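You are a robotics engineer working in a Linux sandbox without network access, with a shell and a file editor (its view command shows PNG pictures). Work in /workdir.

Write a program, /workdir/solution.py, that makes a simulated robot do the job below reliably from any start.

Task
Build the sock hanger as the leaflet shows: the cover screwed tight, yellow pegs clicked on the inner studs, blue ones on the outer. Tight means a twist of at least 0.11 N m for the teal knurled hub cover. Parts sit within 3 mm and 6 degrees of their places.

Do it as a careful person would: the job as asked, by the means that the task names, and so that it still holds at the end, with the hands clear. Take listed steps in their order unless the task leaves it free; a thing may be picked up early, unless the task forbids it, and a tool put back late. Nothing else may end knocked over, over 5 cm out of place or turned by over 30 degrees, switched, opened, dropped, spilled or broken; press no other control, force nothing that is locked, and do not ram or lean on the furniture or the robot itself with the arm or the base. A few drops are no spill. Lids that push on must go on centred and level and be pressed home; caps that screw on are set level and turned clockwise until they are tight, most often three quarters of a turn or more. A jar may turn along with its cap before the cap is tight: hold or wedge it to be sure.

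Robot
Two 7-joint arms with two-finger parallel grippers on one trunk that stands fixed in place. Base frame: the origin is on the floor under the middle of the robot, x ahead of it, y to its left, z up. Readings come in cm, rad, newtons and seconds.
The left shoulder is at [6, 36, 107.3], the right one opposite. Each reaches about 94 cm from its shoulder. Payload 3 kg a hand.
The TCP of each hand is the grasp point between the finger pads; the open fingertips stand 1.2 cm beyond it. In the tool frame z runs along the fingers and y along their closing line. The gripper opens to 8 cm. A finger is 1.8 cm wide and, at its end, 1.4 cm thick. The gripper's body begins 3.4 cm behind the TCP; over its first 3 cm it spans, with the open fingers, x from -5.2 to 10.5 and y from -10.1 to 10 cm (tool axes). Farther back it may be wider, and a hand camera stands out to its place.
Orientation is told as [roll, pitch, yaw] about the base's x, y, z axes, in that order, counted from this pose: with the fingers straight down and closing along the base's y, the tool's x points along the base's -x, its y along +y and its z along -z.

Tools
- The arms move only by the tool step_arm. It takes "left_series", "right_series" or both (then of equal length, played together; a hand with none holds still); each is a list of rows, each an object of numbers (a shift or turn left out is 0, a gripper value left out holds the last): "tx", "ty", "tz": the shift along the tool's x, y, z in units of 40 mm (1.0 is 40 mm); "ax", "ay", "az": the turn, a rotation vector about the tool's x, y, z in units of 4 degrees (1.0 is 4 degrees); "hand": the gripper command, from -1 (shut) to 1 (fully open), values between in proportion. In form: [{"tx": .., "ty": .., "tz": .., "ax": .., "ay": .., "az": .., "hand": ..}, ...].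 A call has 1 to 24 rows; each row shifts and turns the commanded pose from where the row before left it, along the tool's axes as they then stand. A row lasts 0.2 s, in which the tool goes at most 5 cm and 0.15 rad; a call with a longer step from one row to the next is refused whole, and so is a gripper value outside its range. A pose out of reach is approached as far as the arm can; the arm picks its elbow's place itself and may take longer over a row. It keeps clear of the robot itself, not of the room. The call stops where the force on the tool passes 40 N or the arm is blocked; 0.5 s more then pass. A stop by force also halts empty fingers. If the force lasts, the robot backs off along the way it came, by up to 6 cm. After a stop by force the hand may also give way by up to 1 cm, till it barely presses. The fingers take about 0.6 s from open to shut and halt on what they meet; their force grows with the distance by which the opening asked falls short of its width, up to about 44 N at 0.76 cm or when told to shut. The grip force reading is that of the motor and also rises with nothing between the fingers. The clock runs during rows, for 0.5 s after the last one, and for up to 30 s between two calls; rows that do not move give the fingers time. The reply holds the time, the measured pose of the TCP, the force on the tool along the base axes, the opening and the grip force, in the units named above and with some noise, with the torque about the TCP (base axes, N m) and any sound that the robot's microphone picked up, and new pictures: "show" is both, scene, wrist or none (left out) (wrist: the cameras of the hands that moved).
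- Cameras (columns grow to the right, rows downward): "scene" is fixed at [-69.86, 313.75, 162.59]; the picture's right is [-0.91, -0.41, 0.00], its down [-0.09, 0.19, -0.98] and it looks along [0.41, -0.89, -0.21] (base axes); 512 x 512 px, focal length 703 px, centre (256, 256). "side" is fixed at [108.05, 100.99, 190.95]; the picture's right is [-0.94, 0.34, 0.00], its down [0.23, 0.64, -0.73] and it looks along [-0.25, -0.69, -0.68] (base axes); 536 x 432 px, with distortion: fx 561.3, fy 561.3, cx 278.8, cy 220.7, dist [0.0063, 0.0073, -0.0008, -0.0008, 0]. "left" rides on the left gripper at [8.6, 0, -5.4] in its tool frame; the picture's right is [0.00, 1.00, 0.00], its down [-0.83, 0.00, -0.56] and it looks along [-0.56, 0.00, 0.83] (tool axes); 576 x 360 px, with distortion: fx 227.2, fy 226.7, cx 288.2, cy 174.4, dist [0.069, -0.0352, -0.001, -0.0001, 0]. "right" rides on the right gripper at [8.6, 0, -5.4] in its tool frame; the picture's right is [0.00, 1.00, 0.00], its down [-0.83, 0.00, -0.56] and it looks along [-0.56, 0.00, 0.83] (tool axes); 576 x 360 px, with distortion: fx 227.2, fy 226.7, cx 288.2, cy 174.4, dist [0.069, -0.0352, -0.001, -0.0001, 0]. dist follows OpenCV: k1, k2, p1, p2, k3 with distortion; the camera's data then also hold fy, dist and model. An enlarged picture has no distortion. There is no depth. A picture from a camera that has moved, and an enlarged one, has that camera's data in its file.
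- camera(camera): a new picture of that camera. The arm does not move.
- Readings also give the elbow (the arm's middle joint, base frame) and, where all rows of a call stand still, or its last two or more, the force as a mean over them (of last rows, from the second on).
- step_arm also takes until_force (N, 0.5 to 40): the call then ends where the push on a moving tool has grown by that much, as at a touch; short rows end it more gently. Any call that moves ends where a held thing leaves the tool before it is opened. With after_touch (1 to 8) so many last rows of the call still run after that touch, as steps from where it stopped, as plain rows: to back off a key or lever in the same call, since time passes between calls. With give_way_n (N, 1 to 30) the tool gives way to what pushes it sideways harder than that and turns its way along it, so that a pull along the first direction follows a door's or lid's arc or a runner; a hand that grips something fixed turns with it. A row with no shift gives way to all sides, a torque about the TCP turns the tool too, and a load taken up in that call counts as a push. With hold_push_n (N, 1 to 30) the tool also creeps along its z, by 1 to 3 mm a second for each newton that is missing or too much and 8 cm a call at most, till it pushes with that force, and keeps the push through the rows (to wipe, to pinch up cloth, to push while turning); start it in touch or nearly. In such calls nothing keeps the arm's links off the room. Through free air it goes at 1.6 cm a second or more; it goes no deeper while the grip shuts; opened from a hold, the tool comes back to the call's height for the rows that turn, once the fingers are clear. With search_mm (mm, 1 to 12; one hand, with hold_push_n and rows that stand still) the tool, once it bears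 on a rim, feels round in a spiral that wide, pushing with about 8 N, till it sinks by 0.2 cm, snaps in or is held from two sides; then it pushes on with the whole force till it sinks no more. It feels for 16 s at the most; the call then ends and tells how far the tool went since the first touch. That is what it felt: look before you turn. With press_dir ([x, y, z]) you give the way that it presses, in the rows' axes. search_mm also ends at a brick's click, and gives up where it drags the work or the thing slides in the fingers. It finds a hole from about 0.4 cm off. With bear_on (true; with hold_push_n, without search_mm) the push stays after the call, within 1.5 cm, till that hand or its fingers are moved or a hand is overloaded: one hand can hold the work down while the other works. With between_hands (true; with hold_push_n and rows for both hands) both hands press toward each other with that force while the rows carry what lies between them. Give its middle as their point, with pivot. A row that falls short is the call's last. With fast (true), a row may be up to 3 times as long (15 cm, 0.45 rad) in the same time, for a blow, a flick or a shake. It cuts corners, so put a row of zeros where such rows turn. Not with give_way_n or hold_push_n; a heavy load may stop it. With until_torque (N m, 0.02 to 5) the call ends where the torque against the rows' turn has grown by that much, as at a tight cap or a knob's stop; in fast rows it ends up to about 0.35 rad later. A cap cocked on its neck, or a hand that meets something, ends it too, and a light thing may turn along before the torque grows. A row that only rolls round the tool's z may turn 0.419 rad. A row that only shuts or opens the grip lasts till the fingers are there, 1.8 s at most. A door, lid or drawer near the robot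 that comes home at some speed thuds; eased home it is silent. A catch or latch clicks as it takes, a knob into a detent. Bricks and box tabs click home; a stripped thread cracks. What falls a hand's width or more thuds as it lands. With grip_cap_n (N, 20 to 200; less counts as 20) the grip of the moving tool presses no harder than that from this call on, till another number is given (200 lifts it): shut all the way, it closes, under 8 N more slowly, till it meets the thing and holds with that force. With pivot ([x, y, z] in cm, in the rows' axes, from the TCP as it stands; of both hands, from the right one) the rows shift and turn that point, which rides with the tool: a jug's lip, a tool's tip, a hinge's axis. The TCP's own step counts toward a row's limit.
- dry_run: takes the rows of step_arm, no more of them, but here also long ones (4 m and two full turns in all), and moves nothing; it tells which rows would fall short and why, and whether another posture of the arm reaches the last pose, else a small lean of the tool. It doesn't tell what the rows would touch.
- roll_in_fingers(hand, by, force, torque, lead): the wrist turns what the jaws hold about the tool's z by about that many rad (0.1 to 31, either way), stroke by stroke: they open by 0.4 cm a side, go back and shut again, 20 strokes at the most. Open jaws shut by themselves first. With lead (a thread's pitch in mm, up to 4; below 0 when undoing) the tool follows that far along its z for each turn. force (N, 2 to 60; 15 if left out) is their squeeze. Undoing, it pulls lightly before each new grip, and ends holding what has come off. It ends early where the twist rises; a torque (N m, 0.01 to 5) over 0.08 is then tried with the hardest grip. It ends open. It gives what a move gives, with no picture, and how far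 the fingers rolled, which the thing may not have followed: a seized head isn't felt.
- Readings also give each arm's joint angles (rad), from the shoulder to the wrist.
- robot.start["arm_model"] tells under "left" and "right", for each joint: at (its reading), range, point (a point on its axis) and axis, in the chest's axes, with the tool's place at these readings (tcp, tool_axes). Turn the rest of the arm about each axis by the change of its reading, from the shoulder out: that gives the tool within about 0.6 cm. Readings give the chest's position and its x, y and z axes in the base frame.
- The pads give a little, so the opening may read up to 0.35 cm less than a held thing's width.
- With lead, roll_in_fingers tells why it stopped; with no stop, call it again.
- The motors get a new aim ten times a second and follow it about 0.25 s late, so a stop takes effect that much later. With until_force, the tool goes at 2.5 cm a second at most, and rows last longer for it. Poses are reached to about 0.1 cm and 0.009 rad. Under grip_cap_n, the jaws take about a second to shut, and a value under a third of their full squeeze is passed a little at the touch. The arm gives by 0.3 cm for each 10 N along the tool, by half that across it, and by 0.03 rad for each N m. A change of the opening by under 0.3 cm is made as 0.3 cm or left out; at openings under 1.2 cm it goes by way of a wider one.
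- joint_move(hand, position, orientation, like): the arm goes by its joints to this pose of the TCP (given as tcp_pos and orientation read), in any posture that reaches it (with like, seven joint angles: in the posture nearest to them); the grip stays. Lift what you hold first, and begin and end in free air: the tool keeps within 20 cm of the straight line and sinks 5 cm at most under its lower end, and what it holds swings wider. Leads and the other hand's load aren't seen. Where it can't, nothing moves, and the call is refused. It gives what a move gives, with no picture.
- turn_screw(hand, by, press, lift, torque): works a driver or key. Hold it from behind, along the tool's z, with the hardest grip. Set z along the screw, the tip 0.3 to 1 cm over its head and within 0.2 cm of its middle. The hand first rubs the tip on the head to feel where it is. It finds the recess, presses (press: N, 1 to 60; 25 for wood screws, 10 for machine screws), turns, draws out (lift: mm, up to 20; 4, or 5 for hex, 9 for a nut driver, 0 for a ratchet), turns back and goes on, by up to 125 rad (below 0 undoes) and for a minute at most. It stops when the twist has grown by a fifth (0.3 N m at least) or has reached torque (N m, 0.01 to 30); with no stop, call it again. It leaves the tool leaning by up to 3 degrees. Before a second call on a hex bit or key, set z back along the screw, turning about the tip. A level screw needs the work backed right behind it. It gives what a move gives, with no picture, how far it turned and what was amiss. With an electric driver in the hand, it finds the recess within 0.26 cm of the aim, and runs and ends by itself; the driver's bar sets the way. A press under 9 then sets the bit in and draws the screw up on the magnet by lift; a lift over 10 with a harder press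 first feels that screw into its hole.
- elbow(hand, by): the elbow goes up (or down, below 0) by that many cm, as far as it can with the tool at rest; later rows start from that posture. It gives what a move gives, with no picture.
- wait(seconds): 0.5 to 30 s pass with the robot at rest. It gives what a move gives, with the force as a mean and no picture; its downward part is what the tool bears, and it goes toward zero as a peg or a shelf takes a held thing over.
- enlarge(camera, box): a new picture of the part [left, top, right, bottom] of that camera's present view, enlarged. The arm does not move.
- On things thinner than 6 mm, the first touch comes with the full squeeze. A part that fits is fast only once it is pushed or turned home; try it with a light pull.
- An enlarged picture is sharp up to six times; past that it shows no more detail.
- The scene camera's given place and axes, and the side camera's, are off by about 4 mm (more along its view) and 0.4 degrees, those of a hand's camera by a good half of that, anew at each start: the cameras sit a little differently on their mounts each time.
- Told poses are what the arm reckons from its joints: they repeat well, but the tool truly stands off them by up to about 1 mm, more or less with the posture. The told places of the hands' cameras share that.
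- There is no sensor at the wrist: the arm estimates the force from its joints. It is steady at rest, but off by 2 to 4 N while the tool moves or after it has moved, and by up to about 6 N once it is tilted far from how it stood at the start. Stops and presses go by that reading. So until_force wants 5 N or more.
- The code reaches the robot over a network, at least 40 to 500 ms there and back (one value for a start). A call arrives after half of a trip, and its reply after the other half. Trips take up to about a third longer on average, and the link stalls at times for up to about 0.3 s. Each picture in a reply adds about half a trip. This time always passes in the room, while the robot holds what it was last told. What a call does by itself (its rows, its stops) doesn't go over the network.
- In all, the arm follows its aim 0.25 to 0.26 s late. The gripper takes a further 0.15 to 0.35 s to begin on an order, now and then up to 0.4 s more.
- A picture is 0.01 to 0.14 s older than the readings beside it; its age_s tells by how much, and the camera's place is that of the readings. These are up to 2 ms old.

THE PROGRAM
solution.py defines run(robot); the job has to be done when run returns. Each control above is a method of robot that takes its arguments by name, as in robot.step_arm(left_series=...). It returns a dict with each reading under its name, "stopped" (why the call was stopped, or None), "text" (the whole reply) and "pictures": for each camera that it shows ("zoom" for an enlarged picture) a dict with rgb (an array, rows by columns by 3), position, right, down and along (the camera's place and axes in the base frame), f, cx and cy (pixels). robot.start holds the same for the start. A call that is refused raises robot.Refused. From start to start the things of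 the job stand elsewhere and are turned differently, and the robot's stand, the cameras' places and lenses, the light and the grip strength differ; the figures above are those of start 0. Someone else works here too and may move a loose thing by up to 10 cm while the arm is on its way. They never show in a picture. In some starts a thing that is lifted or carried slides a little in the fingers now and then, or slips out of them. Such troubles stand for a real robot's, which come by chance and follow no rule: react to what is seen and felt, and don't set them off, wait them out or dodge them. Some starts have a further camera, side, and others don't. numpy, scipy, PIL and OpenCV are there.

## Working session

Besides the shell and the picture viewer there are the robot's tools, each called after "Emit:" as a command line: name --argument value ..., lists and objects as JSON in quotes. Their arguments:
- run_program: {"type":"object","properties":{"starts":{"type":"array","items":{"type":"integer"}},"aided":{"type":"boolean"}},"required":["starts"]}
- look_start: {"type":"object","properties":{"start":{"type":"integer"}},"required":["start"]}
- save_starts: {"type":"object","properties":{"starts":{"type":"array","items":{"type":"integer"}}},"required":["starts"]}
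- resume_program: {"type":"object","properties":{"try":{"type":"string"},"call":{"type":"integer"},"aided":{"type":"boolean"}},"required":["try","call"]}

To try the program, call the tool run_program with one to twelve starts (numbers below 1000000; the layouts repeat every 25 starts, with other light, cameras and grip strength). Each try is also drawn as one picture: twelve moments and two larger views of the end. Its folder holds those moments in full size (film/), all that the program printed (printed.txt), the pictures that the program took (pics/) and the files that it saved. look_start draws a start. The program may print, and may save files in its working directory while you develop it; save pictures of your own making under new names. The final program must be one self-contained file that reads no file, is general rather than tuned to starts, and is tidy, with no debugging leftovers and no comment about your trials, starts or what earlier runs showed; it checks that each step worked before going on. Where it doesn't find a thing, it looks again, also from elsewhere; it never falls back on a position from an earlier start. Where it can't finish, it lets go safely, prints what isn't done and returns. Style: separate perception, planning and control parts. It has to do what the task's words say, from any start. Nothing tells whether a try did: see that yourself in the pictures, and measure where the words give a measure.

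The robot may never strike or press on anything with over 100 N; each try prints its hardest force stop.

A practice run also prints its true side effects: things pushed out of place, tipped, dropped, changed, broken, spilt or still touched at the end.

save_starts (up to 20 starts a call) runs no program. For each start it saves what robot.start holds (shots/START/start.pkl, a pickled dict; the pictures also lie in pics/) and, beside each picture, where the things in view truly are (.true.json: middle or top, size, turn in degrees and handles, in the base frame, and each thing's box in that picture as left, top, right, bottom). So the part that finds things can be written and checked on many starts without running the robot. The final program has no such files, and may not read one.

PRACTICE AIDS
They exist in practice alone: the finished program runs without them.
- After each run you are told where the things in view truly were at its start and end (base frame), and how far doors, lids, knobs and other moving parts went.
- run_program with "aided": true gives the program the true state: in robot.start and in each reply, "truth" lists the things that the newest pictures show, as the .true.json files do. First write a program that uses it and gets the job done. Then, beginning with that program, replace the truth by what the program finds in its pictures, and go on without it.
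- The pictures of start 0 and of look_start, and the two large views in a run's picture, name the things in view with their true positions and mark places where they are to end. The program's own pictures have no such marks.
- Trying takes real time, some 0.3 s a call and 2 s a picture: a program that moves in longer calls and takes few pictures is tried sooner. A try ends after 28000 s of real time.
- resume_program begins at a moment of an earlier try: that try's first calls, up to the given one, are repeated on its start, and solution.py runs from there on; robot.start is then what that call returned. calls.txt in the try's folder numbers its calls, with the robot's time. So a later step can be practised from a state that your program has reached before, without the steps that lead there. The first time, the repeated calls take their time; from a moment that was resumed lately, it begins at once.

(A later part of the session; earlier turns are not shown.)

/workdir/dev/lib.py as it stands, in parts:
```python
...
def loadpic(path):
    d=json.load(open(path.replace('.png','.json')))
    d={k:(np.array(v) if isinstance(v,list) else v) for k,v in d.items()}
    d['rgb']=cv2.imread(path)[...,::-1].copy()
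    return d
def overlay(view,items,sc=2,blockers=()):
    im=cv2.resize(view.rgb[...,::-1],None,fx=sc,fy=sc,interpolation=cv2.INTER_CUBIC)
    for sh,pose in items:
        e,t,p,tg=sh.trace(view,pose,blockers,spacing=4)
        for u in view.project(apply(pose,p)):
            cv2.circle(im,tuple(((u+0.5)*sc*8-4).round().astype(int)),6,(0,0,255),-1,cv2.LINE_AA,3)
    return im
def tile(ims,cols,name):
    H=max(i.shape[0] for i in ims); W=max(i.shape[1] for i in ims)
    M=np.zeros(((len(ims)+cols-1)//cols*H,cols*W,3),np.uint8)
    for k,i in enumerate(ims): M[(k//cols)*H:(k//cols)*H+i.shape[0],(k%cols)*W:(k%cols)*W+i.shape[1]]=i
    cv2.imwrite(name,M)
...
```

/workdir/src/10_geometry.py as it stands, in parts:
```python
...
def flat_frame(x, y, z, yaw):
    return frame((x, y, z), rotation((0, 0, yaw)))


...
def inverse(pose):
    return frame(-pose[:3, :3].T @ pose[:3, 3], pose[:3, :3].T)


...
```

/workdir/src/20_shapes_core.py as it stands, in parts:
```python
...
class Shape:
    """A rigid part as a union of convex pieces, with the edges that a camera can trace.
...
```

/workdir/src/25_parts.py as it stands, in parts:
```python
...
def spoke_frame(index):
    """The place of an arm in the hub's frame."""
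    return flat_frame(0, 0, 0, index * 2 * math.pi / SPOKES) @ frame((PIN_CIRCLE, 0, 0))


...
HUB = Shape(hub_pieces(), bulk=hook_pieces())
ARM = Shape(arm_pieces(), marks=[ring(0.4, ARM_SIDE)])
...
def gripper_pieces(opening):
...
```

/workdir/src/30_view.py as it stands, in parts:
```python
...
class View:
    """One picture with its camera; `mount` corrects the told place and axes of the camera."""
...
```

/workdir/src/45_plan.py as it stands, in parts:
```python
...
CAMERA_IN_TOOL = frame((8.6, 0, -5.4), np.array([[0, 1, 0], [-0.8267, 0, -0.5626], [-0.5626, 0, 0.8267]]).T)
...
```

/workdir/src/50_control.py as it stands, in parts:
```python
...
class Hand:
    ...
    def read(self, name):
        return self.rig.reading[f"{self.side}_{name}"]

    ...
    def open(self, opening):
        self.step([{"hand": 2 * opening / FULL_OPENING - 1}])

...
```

```bash
cd /workdir; sed -n '330,$p' runs/018_start207/log.txt | sed 's/stops so far: 1, the hardest at 40 N//' | grep -vE '^    [0-9]+ t=' | cut -c1-170; sed -n '330,$p' runs/018_start207/log.txt | sed 's/stops so far: 1, the hardest at 40 N//' | grep -A14 move_hanger | cut -c1-170
```

```text
  TOOK yellow right spoke 4 grip [ 0.    0.    4.7  -1.57  0.  ] goal [ 59.5    6.99  75.39 161.8 ] cost 0.27
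  FIT 260 held peg s=0.96 n=445 at=[ 59.58   7.13  77.56 161.64] d=[-0.    0.01 -0.07 -0.11  0.24  0.07]
  FIT 260 rest arm s=0.92 n=318 at=[ 65.     5.35  73.98 165.69] d=[-0.03 -0.15 -0.01  0.    0.    3.89]
  SEAT 269 yellow 4 s=0.96 [ 0.01  0.11  0.12 -0.41  0.    0.18]
> fit_peg 269 t=None yellow
> take 269 t=None  
  FIT 271 rest peg s=0.93 n=510 at=[ 72.66 -27.64  74.79  92.  ] d=[ 0.02  0.03  0.01  0.06 -0.05 -0.52]
  TOOK yellow right spoke 3 grip [ 0.    0.    4.7  -1.57  0.  ] goal [ 66.06  12.86  75.39 101.8 ] cost 0.34
  FIT 275 held peg s=0.90 n=433 at=[ 65.9   12.89  77.41 102.13] d=[ 0.05 -0.11 -0.07  0.35  0.32  0.2 ]
  FIT 275 rest arm s=0.93 n=320 at=[ 67.32   7.3   73.98 104.82] d=[ 0.   -0.1  -0.    0.    0.    3.01]
  SEAT 285 yellow 3 s=0.94 [ 0.09  0.1   0.07 -0.48  0.26  0.09]
> fit_peg 285 t=None yellow
> take 285 t=None  
  FIT 287 rest peg s=0.92 n=510 at=[ 83.67 -27.25  74.79  92.27] d=[-0.07  0.02  0.    0.01 -0.   -0.25]
  TOOK yellow right spoke 1 grip [ 0.    0.    4.7  -1.57 -0.1 ] goal [ 76.22   1.5   75.39 161.8 ] cost 1.49
  FIT 291 held peg s=0.91 n=441 at=[ 76.3    1.53  77.38 161.38] d=[ 0.04 -0.02 -0.07  0.43 -0.04  0.01]
  FIT 291 rest arm s=0.95 n=299 at=[ 70.78   3.16  73.98 -14.15] d=[ 0.01 -0.12 -0.01  0.    0.    4.05]
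  SEAT 299 yellow 1 s=0.94 [ 0.01  0.05  0.13 -0.25 -0.02  0.02]
> fit_peg 299 t=None yellow
> move_hanger 299 t=None 
> take 299 t=None  
  FIT 301 rest hub s=0.78 n=286 at=[ 67.82   4.33  74.   -77.71] d=[-0.09 -0.03  0.01  0.    0.    0.48]
  TOOK hub right spoke None grip [0.   0.   3.6  3.14 0.13] goal [67.86  4.25 73.99  6.8 ] cost 0.26
  FIT 307 rest hub s=0.80 n=264 at=[67.97  4.2  73.97  6.97] d=[ 0.11 -0.06 -0.03  0.    0.    0.17]
> fit_peg 307 t=None yellow
> take 307 t=None  
  FIT 309 rest peg s=0.93 n=513 at=[ 83.51 -22.24  74.8   92.79] d=[-0.06 -0.04  0.01  0.01 -0.14  0.27]
  TOOK yellow right spoke 2 grip [0.   0.   4.7  1.57 0.  ] goal [ 62.68  11.23  75.37 126.97] cost 0.78
  FIT 313 held peg s=0.89 n=438 at=[ 62.53  11.09  77.65 127.24] d=[-0.01  0.02 -0.08 -0.32  0.23  0.04]
  FIT 313 rest arm s=0.95 n=304 at=[ 66.16   6.73  73.97 130.49] d=[ 0.01 -0.07  0.    0.    0.    3.51]
  SEAT 320 yellow 2 s=0.92 [ 0.04 -0.07  0.09  0.32 -0.22  0.28]
> fit_peg 320 t=None blue
> take 320 t=None  
  FIT 322 rest peg s=0.94 n=508 at=[ 78.21 -27.43  74.8   92.68] d=[-0.02 -0.02  0.01 -0.05 -0.17  0.16]
  TOOK blue right spoke 2 grip [0.   0.   4.7  1.57 0.  ] goal [ 59.19  15.86  75.37 126.97] cost 0.02
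  FIT 326 held peg s=0.90 n=430 at=[ 59.29  15.81  77.42 126.78] d=[-0.06  0.1  -0.09 -0.27 -0.07  0.17]
  FIT 326 rest arm s=0.96 n=227 at=[ 66.19   6.79  73.96 130.58] d=[ 0.04 -0.14 -0.01  0.    0.    3.61]
  SEAT 334 blue 2 s=0.92 [ 0.04 -0.06  0.14  0.68  0.23  0.03]
> fit_peg 334 t=None blue
> take 334 t=None  
  FIT 336 rest peg s=0.91 n=510 at=[ 77.84 -17.48  74.8   92.94] d=[-0.06 -0.09  0.01 -0.05 -0.13  0.41]
  TOOK blue right spoke 4 grip [0.   0.   4.7  1.57 0.  ] goal [62.26 -9.24 75.37 66.97] cost 0.11
  FIT 340 held peg s=0.91 n=433 at=[62.32 -9.18 77.66 66.96] d=[-0.04  0.01 -0.    0.27  0.22  0.12]
  FIT 340 rest arm s=0.78 n=267 at=[  66.44    1.38   73.96 -109.48] d=[ 0.1  -0.31 -0.    0.    0.    3.55]
  SEAT 346 blue 4 s=0.92 [ 0.04 -0.06  0.14  0.23  0.32 -0.55]
> fit_peg 346 t=None blue
> take 346 t=None  
  FIT 348 rest peg s=0.98 n=518 at=[ 72.82 -32.63  74.79  92.27] d=[ 0.02  0.09  0.01  0.06 -0.03 -0.25]
  TOOK blue right spoke 5 grip [ 0.    0.    4.7  -1.57  0.  ] goal [ 76.76  -7.46  75.37 126.97] cost 0.28
  FIT 352 held peg s=0.90 n=428 at=[ 76.87  -7.39  77.48 126.85] d=[ 0.07 -0.11 -0.09  0.32 -0.05  0.17]
  FIT 352 rest arm s=0.93 n=253 at=[ 69.56   1.64  73.96 -49.73] d=[-0.1  -0.27 -0.    0.    0.    3.3 ]
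  SEAT 361 blue 5 s=0.88 [-0.04  0.08  0.11 -0.44  0.06  0.27]
> fit_peg 361 t=None blue
> take 361 t=None  
  FIT 363 rest peg s=0.96 n=520 at=[ 72.45 -22.64  74.79  92.38] d=[ 0.02  0.03  0.01  0.07  0.02 -0.14]
  TOOK blue right spoke 3 grip [ 0.    0.    4.7  -1.57  0.  ] goal [  53.48    2.43   75.37 -173.03] cost 0.22
  FIT 367 held peg s=0.93 n=433 at=[  53.5     2.66   77.48 -173.25] d=[-0.01 -0.05 -0.06  0.06  0.15  0.1 ]
  FIT 367 rest arm s=0.86 n=269 at=[  64.7     4.     73.97 -170.58] d=[ 0.17 -0.2  -0.    0.    0.    2.44]
  SEAT 374 blue 3 s=0.93 [-0.06  0.1   0.11 -0.52 -0.04  0.09]
> fit_peg 374 t=None blue
> move_hanger 374 t=None 
> take 374 t=None  
  FIT 376 rest hub s=0.80 n=279 at=[67.93  4.25 73.97  7.37] d=[-0.04  0.06 -0.    0.    0.    0.4 ]
  TOOK hub right spoke None grip [0.   0.   3.6  1.05 0.13] goal [ 67.97   4.2   73.97 116.97] cost 0.33
  FIT 383 rest hub s=0.84 n=278 at=[ 67.99   4.21  73.99 116.09] d=[ 0.   -0.02  0.02  0.    0.   -0.89]
> fit_peg 383 t=None blue
> take 383 t=None  
  FIT 385 rest peg s=0.93 n=544 at=[ 83.88 -32.25  74.79  92.67] d=[-0.08  0.03  0.01 -0.01 -0.16  0.15]
  TOOK blue right spoke 0 grip [0.   0.   4.7  1.57 0.05] goal [ 61.58  17.33  75.39 116.09] cost 0.58
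  FIT 389 held peg s=0.95 n=433 at=[ 61.5   17.24  77.78 116.35] d=[-0.07  0.06 -0.09 -0.02  0.15  0.25]
  FIT 389 rest arm s=0.93 n=259 at=[ 66.74   7.03  73.98 117.74] d=[-0.02 -0.11 -0.01  0.    0.    1.65]
  SEAT 397 blue 0 s=0.97 [ 0.06 -0.13  0.1   0.54  0.05  0.28]
> fit_peg 397 t=None blue
> take 397 t=None  
  FIT 399 rest peg s=0.92 n=539 at=[ 83.28 -17.24  74.8   92.49] d=[-0.06 -0.04  0.01 -0.04 -0.16 -0.03]
  TOOK blue right spoke 1 grip [0.   0.   4.7  1.57 0.05] goal [53.43  5.21 75.39 -3.91] cost 1.41
  FIT 403 held peg s=0.85 n=430 at=[53.66  5.3  77.12 -4.07] d=[ 0.04  0.11 -0.19 -0.35 -0.25  0.14]
  FIT 403 rest arm s=0.89 n=273 at=[ 64.8    4.56  73.99 179.66] d=[ 0.11 -0.13 -0.    0.    0.    3.58]
  SEAT 410 blue 1 s=0.93 [ 0.01 -0.07  0.12  0.85  0.1   0.18]
> inspect 410 t=None
> finish 410 t=None
!! 412 856.2 The sock hanger is built.
> move_hanger 299 t=None 
> take 299 t=None  
    300 t=631.0 r8 p=[67.85  4.18 83.08] a=[1.78 0.13] F=[-1.9 -1.   1.1] Mz=0.19 w=4.56 
  FIT 301 rest hub s=0.78 n=286 at=[ 67.82   4.33  74.   -77.71] d=[-0.09 -0.03  0.01  0.    0.    0.48]
    302 t=635.8 r5 p=[67.83  4.35 77.61] a=[1.78 0.13] F=[-0.3 -0.4  1. ] Mz=0.02 w=4.56 
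    303 t=638.6 r1 p=[67.81  4.32 77.55] a=[1.78 0.13] F=[-0.2 -0.5  1.2] Mz=-0.05 w=3.07 
  TOOK hub right spoke None grip [0.   0.   3.6  3.14 0.13] goal [67.86  4.25 73.99  6.8 ] cost 0.26
    304 t=643.8 r21 p=[67.91  4.25 77.63] a=[-3.03  0.13] F=[-1.1 -1.  -1.9] Mz=-0.07 w=3.07 
    305 t=646.1 r1 p=[67.9   4.26 77.61] a=[-3.03  0.13] F=[-1.1 -0.9  0.3] Mz=0.16 w=4.56 
    306 t=647.7 r3 p=[67.93  4.22 83.07] a=[-3.03  0.13] F=[-0.2 -1.3  0.6] Mz=-0.08 w=4.56 
  FIT 307 rest hub s=0.80 n=264 at=[67.97  4.2  73.97  6.97] d=[ 0.11 -0.06 -0.03  0.    0.    0.17]
> fit_peg 307 t=None yellow
> take 307 t=None  
    308 t=651.5 r9 p=[ 83.43 -22.14  85.06] a=[-3.1 -0. ] F=[ 0.4 -1.5  0.6] Mz=-0.1 w=2.67 
  FIT 309 rest peg s=0.93 n=513 at=[ 83.51 -22.24  74.8   92.79] d=[-0.06 -0.04  0.01  0.01 -0.14  0.27]
--
> move_hanger 374 t=None 
> take 374 t=None  
    375 t=778.4 r9 p=[67.91  4.22 82.99] a=[1.17 0.13] F=[-0.9 -1.   1.5] Mz=-0.03 w=4.59 
  FIT 376 rest hub s=0.80 n=279 at=[67.93  4.25 73.97  7.37] d=[-0.04  0.06 -0.    0.    0.    0.4 ]
    377 t=783.5 r5 p=[67.97  4.27 77.59] a=[1.18 0.13] F=[-1.2 -1.9  0. ] Mz=-0.24 w=4.59 
    378 t=785.5 r1 p=[67.99  4.23 77.6 ] a=[1.18 0.13] F=[-1.5 -2.   0.1] Mz=-0.21 w=3.04 
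  TOOK hub right spoke None grip [0.   0.   3.6  1.05 0.13] goal [ 67.97   4.2   73.97 116.97] cost 0.33
    379 t=791.4 r24 p=[67.96  4.21 77.77] a=[3.09 0.13] F=[-1.8 -2.7 -3.7] Mz=0.04 w=3.04 
    380 t=792.7 r2 p=[67.98  4.26 77.59] a=[3.09 0.13] F=[-2.  -2.4 -1.6] Mz=-0.11 w=3.04 
    381 t=794.3 r1 p=[67.98  4.25 77.59] a=[3.09 0.13] F=[-1.9 -2.7 -0.7] Mz=-0.12 w=4.62 
    382 t=795.9 r3 p=[67.92  4.21 83.05] a=[3.09 0.13] F=[-0.5 -3.   0.2] Mz=-0.1 w=4.62 
  FIT 383 rest hub s=0.84 n=278 at=[ 67.99   4.21  73.99 116.09] d=[ 0.   -0.02  0.02  0.    0.   -0.89]
> fit_peg 383 t=None blue
> take 383 t=None  
    384 t=800.4 r11 p=[ 83.85 -32.2   85.11] a=[-3.1   0.05] F=[-0.8 -1.6 -0.4] Mz=0.02 w=2.73 
```

```bash
cd /workdir; grep -n -B14 -A3 "does not go onto" runs/018_start212/log.txt | cut -c1-170 | head -80; grep -n "^> fit_arm" runs/018_start212/log.txt
```

```text
166-  FIT 122 rest hub s=0.84 n=532 at=[ 67.53  10.    74.11 -29.4 ] d=[ 0.03 -0.01 -0.02  0.    0.    0.13]
167-    123 t=200.1 l1 p=[67.45 16.15 76.76] a=[ 1.58 -0.01] F=[ 0.9 -0.2  1.4] Mz=0.1 w=1.3 
168-    124 t=201.1 l2 p=[67.5  16.13 76.43] a=[ 1.58 -0.01] F=[0.7 0.2 6. ] Mz=0.07 w=1.3 
169-    125 t=202.2 l2 p=[67.46 16.16 76.96] a=[ 1.58 -0.01] F=[ 0.8 -0.1 -0.6] Mz=-0.3 w=1.3 
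170-  FIT 126 held arm s=0.85 n=97 at=[67.53 13.09 75.48 90.77] d=[ 0.01 -0.    0.01 -0.    0.11  0.02]
171-  FIT 126 rest hub s=0.83 n=547 at=[ 67.53   9.99  74.14 -29.41] d=[ 0.01 -0.01  0.03  0.    0.   -0.01]
172-    127 t=203.6 l1 p=[67.48 16.18 76.77] a=[ 1.57 -0.01] F=[ 0.  -0.5  0.7] Mz=-0.09 w=1.3 
173-    128 t=204.6 l2 p=[67.53 16.16 76.46] a=[ 1.57 -0.01] F=[-0.6 -0.1  5.4] Mz=-0.02 w=1.3 
174-    129 t=205.7 l2 p=[67.47 16.14 77.09] a=[ 1.57 -0.01] F=[ 0.6 -0.9 -0.5] Mz=-0.02 w=1.3 
175-  FIT 130 held arm s=0.85 n=96 at=[67.5  13.05 75.54 90.46] d=[-0.02  0.    0.01 -0.    0.12  0.02]
176-  FIT 130 rest hub s=0.79 n=535 at=[ 67.53   9.97  74.14 -29.28] d=[ 0.01 -0.02 -0.    0.    0.    0.13]
177-    131 t=207.3 l1 p=[67.47 16.12 76.79] a=[ 1.57 -0.01] F=[ 0.  -0.5  1.2] Mz=0.11 w=1.3 
178-    132 t=208.4 l2 p=[67.49 16.11 76.47] a=[ 1.57 -0.01] F=[-0.3  0.1  5.4] Mz=0.09 w=1.3 
179-    133 t=209.4 l2 p=[67.46 16.14 76.99] a=[ 1.57 -0.01] F=[ 0.3 -0.4 -0.6] Mz=-0.07 w=1.3 
180:!! 133 209.4 Starting over from what is done: the arm does not go onto its pin.
181-> recover 133 t=209.4
182-> take_stock 133 t=209.4
183-    134 t=211.3 l6 p=[67.34 16.22 93.96] a=[ 1.58 -0.01] F=[ 1.7 -0.3 -0.9] Mz=-0.01 w=1.3 
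46:> fit_arm 36 t=None
64:> fit_arm 49 t=None
83:> fit_arm 63 t=None
100:> fit_arm 75 t=None
117:> fit_arm 87 t=None
136:> fit_arm 101 t=None
149:> fit_arm 109 t=178.4
197:> fit_arm 148 t=240.8
```

```bash
cd /workdir; sed -n '136,166p;184,240p' runs/018_start212/log.txt | cut -c1-150; ls runs/018_start212 runs/018_start212/pics | head -150 | tr '\n' ' '
```

```text
> fit_arm 101 t=None
> set_aside 101 t=None arm 
> take 101 t=None  
    102 t=169.0 l8 p=[87.67 31.43 82.49] a=[-3.03  0.31] F=[-0.3 -0.5 -0.8] Mz=-0.05 w=2.11 
  FIT 103 rest arm s=0.93 n=517 at=[ 85.65  36.87  74.1  -68.26] d=[-0.24  0.18 -0.01  0.    0.    0.24]
    104 t=172.3 l5 p=[87.83 31.5  77.03] a=[-3.02  0.31] F=[ 1.  -0.9  1. ] Mz=0.1 w=2.11 
    105 t=173.6 l1 p=[87.83 31.49 76.99] a=[-3.02  0.31] F=[ 0.7 -1.3  1. ] Mz=0.08 w=0.49 
  TOOK arm left spoke None grip [ 5.71  0.04  2.94 -1.83  0.31] goal [ 81.5   36.5   74.11 -68.5 ] cost 5.34
> put_down 105 t=173.6 left 
    106 t=175.1 l4 p=[83.7  31.15 77.81] a=[-3.02  0.31] F=[ 1.5 -0.3 -0.8] Mz=0.13 w=0.49 
    107 t=176.3 l3 p=[83.65 31.09 77.04] a=[-3.03  0.31] F=[0.7 0.  1.6] Mz=0.16 w=0.49 
    108 t=177.4 l1 p=[83.65 31.1  77.05] a=[-3.03  0.31] F=[0.8 0.  1.7] Mz=0.16 w=2.21 
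    109 t=178.4 l2 p=[83.59 31.03 80.51] a=[-3.03  0.31] F=[ 2.2 -0.5 -1.4] Mz=0.12 w=2.21 
> fit_arm 109 t=178.4
> take 109 t=178.4  
    110 t=181.9 l14 p=[82.69 33.45 81.18] a=[-1.19  0.  ] F=[ 1.2 -0.6  0.5] Mz=-0.01 w=2.5 
  FIT 111 rest arm s=0.92 n=267 at=[ 81.52  36.49  74.11 -68.74] d=[ 0.02  0.01 -0.    0.    0.   -0.24]
    112 t=185.2 l6 p=[82.7  33.4  75.68] a=[-1.2 -0. ] F=[ 1.4 -0.3  2.8] Mz=-0.05 w=2.5 
    113 t=186.5 l1 p=[82.7  33.39 75.68] a=[-1.2 -0. ] F=[ 1.5 -0.4  2.6] Mz=-0.05 w=1.32 
  TOOK arm left spoke 2 grip [ 3.3   0.    1.55 -0.    0.  ] goal [67.5  13.12 74.13 90.62] cost 2.51
    114 t=192.0 l24 p=[67.54 16.41 77.08] a=[ 1.58 -0.  ] F=[ 0.5 -0.1  1.5] Mz=0.14 w=1.3 
  FIT 115 held arm s=0.99 n=96 at=[67.54 13.43 75.53 90.72] d=[ 0.24 -0.02  0.01  0.    0.13  0.01]
  FIT 115 rest hub s=0.81 n=556 at=[ 67.52  10.03  74.13 -29.54] d=[-0.02 -0.   -0.    0.    0.   -0.15]
    116 t=193.4 l1 p=[67.57 16.2  76.73] a=[ 1.58 -0.  ] F=[1.4 0.4 2.2] Mz=-0.05 w=1.3 
    117 t=194.4 l2 p=[67.47 16.14 76.75] a=[ 1.58 -0.  ] F=[1.7 0.4 1.9] Mz=-0.05 w=1.3 
    118 t=195.5 l2 p=[67.42 16.25 76.82] a=[ 1.58 -0.  ] F=[ 1.5 -0.1  1.1] Mz=-0.08 w=1.3 
    119 t=196.6 l2 p=[67.46 16.15 76.82] a=[ 1.58 -0.  ] F=[1.7 0.2 0.9] Mz=-0.13 w=1.3 
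    120 t=197.6 l2 p=[67.53 16.13 76.45] a=[ 1.58 -0.  ] F=[0.3 0.4 6.2] Mz=-0.02 w=1.3 
    121 t=198.7 l2 p=[67.46 16.18 77.01] a=[ 1.58 -0.  ] F=[ 1.2 -0.3  0.5] Mz=0.03 w=1.3 
  FIT 122 held arm s=0.89 n=97 at=[67.5  13.09 75.44 90.75] d=[-0.01 -0.02  0.02  0.    0.13  0.06]
  FIT 122 rest hub s=0.84 n=532 at=[ 67.53  10.    74.11 -29.4 ] d=[ 0.03 -0.01 -0.02  0.    0.    0.13]
    135 t=216.7 l24 p=[60.95 19.44 97.32] a=[-1.66  0.41] F=[ 2.1 -0.8 -1. ] Mz=0.11 w=1.3 
    136 t=219.6 l11 p=[58.03 20.91 98.79] a=[3.14 0.6 ] F=[ 1.8 -1.5 -0.6] Mz=0.17 w=1.3 
    138 t=221.5 l5 p=[77.98 20.95 98.59] a=[3.14 0.6 ] F=[-1.  -1.3 -0.2] Mz=0.26 w=1.3 
    140 t=225.4 r15 p=[ 58.02 -21.    98.79] a=[3.14 0.61] F=[ 1.9 -0.5  1.6] Mz=-0.11 w=7.98 
    142 t=227.2 r5 p=[ 77.88 -20.93  98.55] a=[3.14 0.59] F=[-0.1  0.9  0.6] Mz=-0.27 w=7.98 
  STOCK table 74.11 hub [ 67.5   10.05  74.11 -31.66] board [ 77.66 -17.21  74.11  93.75] edge 52.0 backdrop 95.80000000000001
    c[ 62.4 -22.7   0. ] b[ 83.6 -24.3  93.8] y[ 78.2 -24.7  93.8] b[ 72.7 -25.1  93.8] y[ 83.3 -19.3  93.8] b[ 77.8 -19.7  93.8] y[ 72.3 -20.1  93.8]
    144 t=233.0 r15 p=[ 46.18 -46.14 102.02] a=[ 1.14 -0.  ] F=[-0.1 -1.1  1.2] Mz=-0.05 w=7.98 
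> put_down 144 t=233.0 left 
    145 t=237.4 l18 p=[82.69 33.61 76.55] a=[-1.21 -0.01] F=[ 0.4 -0.4  1.6] Mz=-0.01 w=1.3 
    146 t=238.7 l3 p=[82.55 33.63 75.8 ] a=[-1.2  -0.03] F=[0.8 0.4 5.7] Mz=0.25 w=1.32 
    147 t=239.7 l1 p=[82.56 33.64 75.55] a=[-1.2  -0.02] F=[ 1.3 -0.3  2.1] Mz=0.09 w=2.42 
    148 t=240.8 l2 p=[82.58 33.64 79.07] a=[-1.2  -0.02] F=[ 0.9 -0.3 -0.3] Mz=-0.07 w=2.42 
> fit_arm 148 t=240.8
> take 148 t=240.8  
    149 t=241.8 l1 p=[82.64 33.44 81.13] a=[-1.2  0. ] F=[ 1.1 -0.3  1. ] Mz=0.05 w=2.42 
  FIT 150 rest arm s=0.91 n=266 at=[ 81.51  36.57  74.11 -68.98] d=[-0.06  0.04  0.    0.    0.   -0.24]
    151 t=245.2 l6 p=[82.73 33.47 75.72] a=[-1.2  0. ] F=[ 0.9 -0.8  2.2] Mz=0.04 w=2.42 
    152 t=246.4 l1 p=[82.74 33.48 75.71] a=[-1.2  0. ] F=[ 0.8 -0.9  2.1] Mz=0.03 w=1.3 
  TOOK arm left spoke 2 grip [ 3.3   0.    1.55 -0.    0.  ] goal [67.59 13.15 74.11 88.34] cost 2.23
    153 t=251.9 l24 p=[67.68 16.5  77.14] a=[1.55 0.  ] F=[ 1.1 -0.2  1.6] Mz=-0.02 w=1.3 
  FIT 154 held arm s=1.00 n=103 at=[67.57 13.2  75.53 88.73] d=[-0.01  0.    0.    0.   -0.03  0.01]
  FIT 154 rest hub s=0.83 n=495 at=[ 67.51   9.98  74.13 -29.17] d=[ 0.05 -0.05  0.02  0.    0.    2.49]
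    155 t=253.4 l1 p=[67.43 16.35 76.79] a=[1.59 0.  ] F=[1.6 0.3 1.1] Mz=0.05 w=1.3 
    156 t=254.4 l2 p=[67.29 16.38 76.84] a=[1.59 0.  ] F=[ 1.5 -0.1  0.8] Mz=0.02 w=1.3 
    157 t=255.5 l2 p=[67.38 16.44 76.79] a=[1.59 0.  ] F=[0.9 0.4 1. ] Mz=-0.01 w=1.3 
    158 t=256.5 l2 p=[67.37 16.42 76.26] a=[1.59 0.  ] F=[1.4 1.6 2.4] Mz=-0.04 w=1.3 
    159 t=257.8 l3 p=[67.36 16.42 75.79] a=[1.59 0.  ] F=[1.2 1.1 2.4] Mz=0.04 w=1.3 
    160 t=259.0 l1 p=[67.36 16.41 75.8 ] a=[1.59 0.  ] F=[1.2 1.1 2.6] Mz=0.06 w=2.42 
    161 t=260.1 l2 p=[67.36 16.4  79.82] a=[1.59 0.01] F=[ 1.1  0.3 -0.6] Mz=-0.18 w=2.42 
  FIT 162 rest hub s=0.73 n=355 at=[ 67.55   9.95  74.14 -29.51] d=[ 0.04 -0.01  0.01  0.    0.   -0.34]
  SEAT 162 arm 2 s=0.88 [ 0.    0.02 -0.01  0.03  0.18  0.4 ]
> fit_cover 162 t=None
> take 162 t=None  
    163 t=262.4 l5 p=[67.54 16.42 93.9 ] a=[1.58 0.  ] F=[1.7 0.7 0.3] Mz=-0.01 w=2.42 
    164 t=267.2 l20 p=[ 46.12  45.92 102.09] a=[-1.14  0.  ] F=[ 2.1 -2.3  0.3] Mz=-0.01 w=2.42 
    165 t=269.7 r9 p=[ 62.43 -22.82  81.62] a=[2.36 0.  ] F=[0.1 0.2 2.3] Mz=-0.03 w=4.58 
  FIT 166 rest cover s=0.67 n=551 at=[ 62.39 -22.71  74.11   0.  ] d=[-0.01  0.   -0.01  0.    0.    0.  ]
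    167 t=273.2 r6 p=[ 62.41 -22.69  76.07] a=[2.36 0.  ] F=[1.8 0.1 1. ] Mz=-0.02 w=4.58 
    168 t=274.4 r1 p=[ 62.41 -22.68  76.06] a=[2.36 0.  ] F=[ 1.8 -0.1  1. ] Mz=-0.02 w=3.1 
  TOOK cover right spoke 0 grip [0.   0.   2.   2.36 0.  ] goal [67.55  9.95 75.54 15.49] cost 0.18
    169 t=278.2 r15 p=[64.21  6.2  81.48] a=[-2.31  0.01] F=[ 2.3 -1.3  1.3] Mz=-0.09 w=3.1 
  FIT 170 held cover s=0.78 n=176 at=[64.29  6.21 79.49 92.59] d=[ 0.11 -0.01 -0.12 -0.01  0.02 -0.  ]
  FIT 170 rest hub s=0.76 n=373 at=[ 67.35  10.08  74.11 -30.53] d=[-0.24  0.01 -0.03  0.    0.   -1.02]
    171 t=279.9 r2 p=[67.31 10.   80.22] a=[-2.3 -0. ] F=[0.3 0.2 0.3] Mz=0.11 w=3.1 
    172 t=280.7 r1 p=[67.31 10.   79.29] a=[-2.31 -0.  ] F=[ 2.5 -1.6  0.2] Mz=0.21 w=3.1 
    173 t=282.4 r5 p=[67.32 10.04 78.22] a=[-2.31 -0.  ] F=[-0.7 -0.2  4.6] Mz=0.19 w=3.1 
> screw 173 t=282.4 right 5.1 12.0
    174 t=287.8 r24 p=[67.45 10.07 78.06] a=[-1.13 -0.  ] F=[ 1.4 -1.8 11.7] Mz=0.01 w=3.1 
    175 t=288.9 r2 p=[67.37 10.07 78.06] a=[-1.13 -0.  ] F=[ 2.7 -0.2  4.7] Mz=0.03 w=3.1 
    176 t=290.4 r1 p=[67.35 10.07 78.05] a=[-1.13 -0.  ] F=[1.5 0.  1. ] Mz=0.02 w=4.6 
    177 t=291.2 r1 p=[67.23 10.03 78.89] a=[-1.13 -0.  ] F=[ 1.  -1.8 -0.1] Mz=0.03 w=4.6 
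> tighten 177 t=291.2
    178 t=296.8 r24 p=[67.27 10.07 80.23] a=[ 1.91 -0.01] F=[ 0.1  0.6 -0.3] Mz=0.09 w=4.6 
    179 t=300.4 r15 p=[67.32 10.06 80.54] a=[-2.31 -0.  ] F=[2.2 0.  0.8] Mz=-0.03 w=4.6 
  SCREWED 180 cover [67.32 10.15 75.98] hub [ 67.34  10.14  74.13 -29.79] h 1.858
    181 t=303.2 r4 p=[67.26 10.12 77.96] a=[-2.31 -0.  ] F=[ 0.8 -1.2  0.3] Mz=0.1 w=4.6 
runs/018_start212: calls.txt film film.png log.txt ov0101_hub.jpg ov0166_cover.jpg ov0180_screwed.jpg ov0189_screwed.jpg ov0198_screwed.jpg ov0206_screwed.jpg ov0214_screwed.jpg pics printed.txt solution.py  runs/018_start212/pics: 000_left.json 000_left.png 000_right.json 000_right.png 000_scene.json 000_scene.png 000_side.json 000_side.png 003_left.json 003_left.png 005_left.json 005_left.png 008_right.json 008_right.png 010_right.json 010_right.png 014_zoom.json 014_zoom.png 026_zoom.json 026_zoom.png 028_zoom.json 028_zoom.png 031_zoom.json 031_zoom.png 033_zoom.json 033_zoom.png 039_zoom.json 039_zoom.png 041_zoom.json 041_zoom.png 044_zoom.json 044_zoom.png 046_zoom.json 046_zoom.png 049_zoom.json 049_zoom.png 054_zoom.json 054_zoom.png 062_zoom.json 062_zoom.png 064_zoom.json 064_zoom.png 069_zoom.json 069_zoom.png 079_zoom.json 079_zoom.png 081_zoom.json 081_zoom.png 086_zoom.json 086_zoom.png 093_zoom.json 093_zoom.png 096_zoom.json 096_zoom.png 101_zoom.json 101_zoom.png 107_zoom.json 107_zoom.png 110_zoom.json 110_zoom.png 115_zoom.json 115_zoom.png 123_zoom.json 123_zoom.png 126_zoom.json 126_zoom.png 135_zoom.json 135_zoom.png 140_zoom.json 140_zoom.png 148_zoom.json 148_zoom.png 152_zoom.json 152_zoom.png 156_zoom.json 156_zoom.png 165_left.json 165_left.png 167_left.json 167_left.png 169_right.json 169_right.png 171_right.json 171_right.png 179_zoom.json 179_zoom.png 184_zoom.json 184_zoom.png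 193_zoom.json 193_zoom.png 197_zoom.json 197_zoom.png 202_zoom.json 202_zoom.png 213_zoom.json 213_zoom.png 224_zoom.json 224_zoom.png 234_zoom.json 234_zoom.png 243_zoom.json 243_zoom.png 251_zoom.json 251_zoom.png 255_left.json 255_left.png 257_left.json 257_left.png 259_right.json 259_right.png 261_right.json 261_right.png 264_left.json 264_left.png 266_left.json 266_left.png 269_left.json 269_left.png 272_right.json 272_right.png 274_right.json 274_right.png 276_right.json 276_right.png 280_left.json 280_left.png 282_left.json 282_left.png 284_left.json 284_left.png 287_right.json 287_right.png 289_right.json 
```

```bash
cd /workdir; cat dev/lib.py; grep -n zoom runs/018_start212/calls.txt | head -0; sed -n 112,135p runs/018_start212/calls.txt | cut -c1-160; cat runs/018_start212/pics/140_zoom.json
```

```text
import math, json, glob, sys, pickle
import cv2
import numpy as np
from scipy.spatial import ConvexHull
from scipy.spatial.transform import Rotation
np.set_printoptions(precision=3,suppress=True,linewidth=160)
for f in sorted(glob.glob("/workdir/src/*.py")):
    exec(compile(open(f).read(),f,'exec'))
def loadpic(path):
    d=json.load(open(path.replace('.png','.json')))
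    d={k:(np.array(v) if isinstance(v,list) else v) for k,v in d.items()}
    d['rgb']=cv2.imread(path)[...,::-1].copy()
    return d
def overlay(view,items,sc=2,blockers=()):
    im=cv2.resize(view.rgb[...,::-1],None,fx=sc,fy=sc,interpolation=cv2.INTER_CUBIC)
    for sh,pose in items:
        e,t,p,tg=sh.trace(view,pose,blockers,spacing=4)
        for u in view.project(apply(pose,p)):
            cv2.circle(im,tuple(((u+0.5)*sc*8-4).round().astype(int)),6,(0,0,255),-1,cv2.LINE_AA,3)
    return im
def tile(ims,cols,name):
    H=max(i.shape[0] for i in ims); W=max(i.shape[1] for i in ims)
    M=np.zeros(((len(ims)+cols-1)//cols*H,cols*W,3),np.uint8)
    for k,i in enumerate(ims): M[(k//cols)*H:(k//cols)*H+i.shape[0],(k%cols)*W:(k%cols)*W+i.shape[1]]=i
    cv2.imwrite(name,M)
def shape_fit(groups,params,sig,reaches=(8,6,5,4,3,3,2,2,2)):
    """groups: list of (views, mountfn(params), builder(params)->kwargs, posefn(params)); fits all params with sig>0"""
    keys=[k for k in params if sig.get(k,0)>0]; p0=dict(params)
    for reach in reaches:
        Js=[];rs=[];ws=[]
        for views,mf,build,pf in groups:
            kw=build(params); sh=Shape(**kw); pose=pf(params)
            alts=[]
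            for k in keys:
                q=dict(params); q[k]+=1e-4; kq=build(q)
                alts.append((np.vstack(list(kq.get('solids',[]))+list(kq.get('marks',[]))),pf(q),mf(q)))
            for v in views:
                v.remount(mf(params))
                e,t,p,tg=sh.trace(v,pose,spacing=3)
                if len(p)==0: continue
                px,n,al=edge_normals(v,pose,p,tg); off,st=find_edges(v,px,n,al,reach)
                J=[]
                for C,po,m in alts:
                    v.remount(m); pp=C[sh.ends[e,0]]*(1-t)+C[sh.ends[e,1]]*t
                    J.append(((v.project(apply(po,pp))-px)*n).sum(1)/1e-4)
                v.remount(mf(params))
                Js.append(np.array(J).T); rs.append(off); ws.append(np.clip((st-2)/10,0,1))
        J=np.vstack(Js); r=np.concatenate(rs); w0=np.concatenate(ws)
        S=np.array([sig[k] for k in keys]); cur=np.array([params[k]-p0[k] for k in keys]); d=np.zeros(len(keys))
        for it in range(5):
            w=w0/(1+((r-J@d)/(0.4*reach))**2)**2/10
            d=np.linalg.solve(J.T@(J*w[:,None])+np.diag(1/S**2),J.T@(w*r)-cur/S**2)
        for k,x in zip(keys,d): params[k]+=x
    print('med abs',np.median(np.abs(r[w0>0.5])),len(r))
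    return params
def tw(p): return np.concatenate([p[:3,3],np.degrees(rotvec(p[:3,:3]))])
def xyyaw(p): return np.array([*p[:3,3],np.degrees(yaw_of(p))])
def hand_view(path,width=8,mount=np.zeros(6)):
    v=View(loadpic(path),mount); v.tool=v.told@inverse(CAMERA_IN_TOOL); v.blockers=[(Shape(screens=gripper_pieces(width)),v.tool)]; return v
112 185.2 s step_arm
113 186.5 s step_arm
114 192.0 s step_arm
115 192.1 s enlarge
116 193.4 s step_arm
117 194.4 s step_arm
118 195.5 s step_arm
119 196.6 s step_arm
120 197.6 s step_arm
121 198.7 s step_arm
122 198.8 s enlarge
123 200.1 s step_arm
124 201.1 s step_arm
125 202.2 s step_arm
126 202.3 s enlarge
127 203.6 s step_arm
128 204.6 s step_arm
129 205.7 s step_arm
130 205.9 s enlarge
131 207.3 s step_arm
132 208.4 s step_arm
133 209.4 s step_arm
134 211.3 s step_arm
135 216.7 s step_arm
{"position": [67.6, 7.88, 82.33], "right": [-1.0, -0.0082, 0.0039], "down": [-0.0045, 0.8247, 0.5654], "along": [-0.0079, 0.5654, -0.8247], "f": 349.3, "cx": 276.5, "cy": 260.8, "age_s": 0.103}
```

```bash
cd /workdir; cat > dev/t5.py <<'E'
exec(open('/workdir/dev/lib.py').read())
m=np.array([-0.197, -0.004, -0.46, 0.00013, -0.00073, -0.00024])
ims=[]
for n,armp in ((140,(67.54,13.43,75.53,90.72)),(148,(67.5,13.09,75.44,90.75)),(152,(67.53,13.09,75.48,90.77)),(193,(67.57,13.2,75.53,88.73))):
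    d=loadpic(f'runs/018_start212/pics/{n:03d}_zoom.png'); d['position']=d['position']+(0,0,0.13)
    v=View(d,m); v.tool=v.told@inverse(CAMERA_IN_TOOL); v.blockers=[(Shape(screens=gripper_pieces(1.3)),v.tool)]
    arm=flat_frame(*armp[:3],math.radians(armp[3])); hub=flat_frame(67.53,10.0,74.12,math.radians(-29.4))
    bl=[(ARM,arm)]+[(ARM,hub@spoke_frame(k)) for k in (0,1,3,4,5)]
    im=overlay(v,[(ARM,arm)],2); im2=overlay(v,[(HUB,hub)],2,bl)
    im=np.where(im2!=cv2.resize(v.rgb[...,::-1],None,fx=2,fy=2,interpolation=cv2.INTER_CUBIC),im2,im)
    ims.append(im[0:520,250:900])
tile(ims,2,'m0.png')
E
python3 dev/t5.py
```

```text
(no output)
```

View /workdir/m0.png

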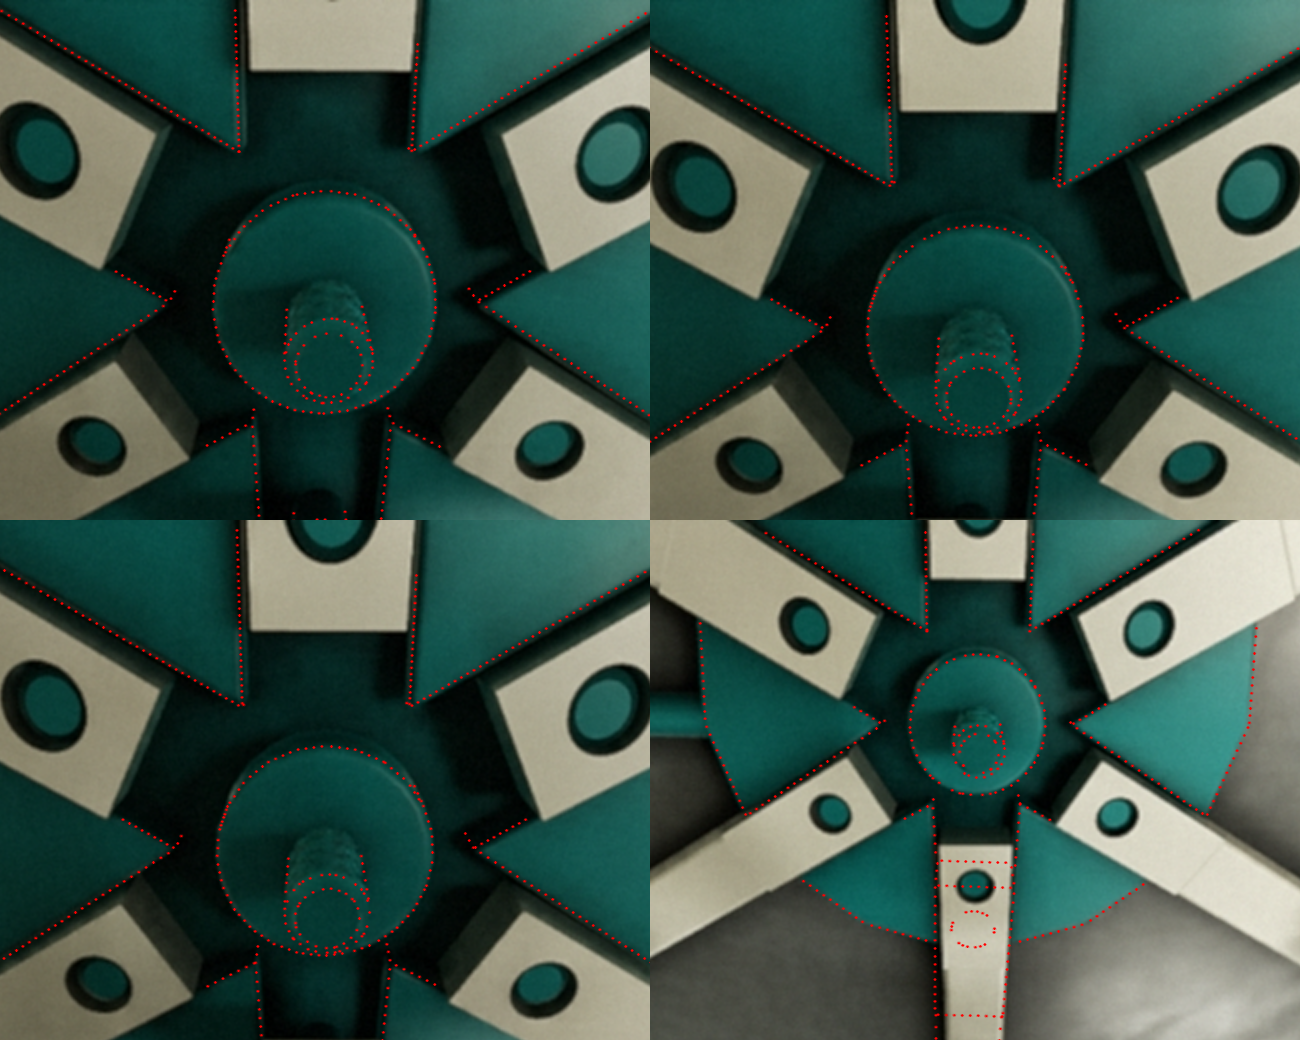

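```bash
cd /workdir; sed -i 's/im\[0:520,250:900\]/im[330:720,330:830]/; s/(193,/(184,/' dev/t5.py; python3 dev/t5.py
```

```text
(no output)
```

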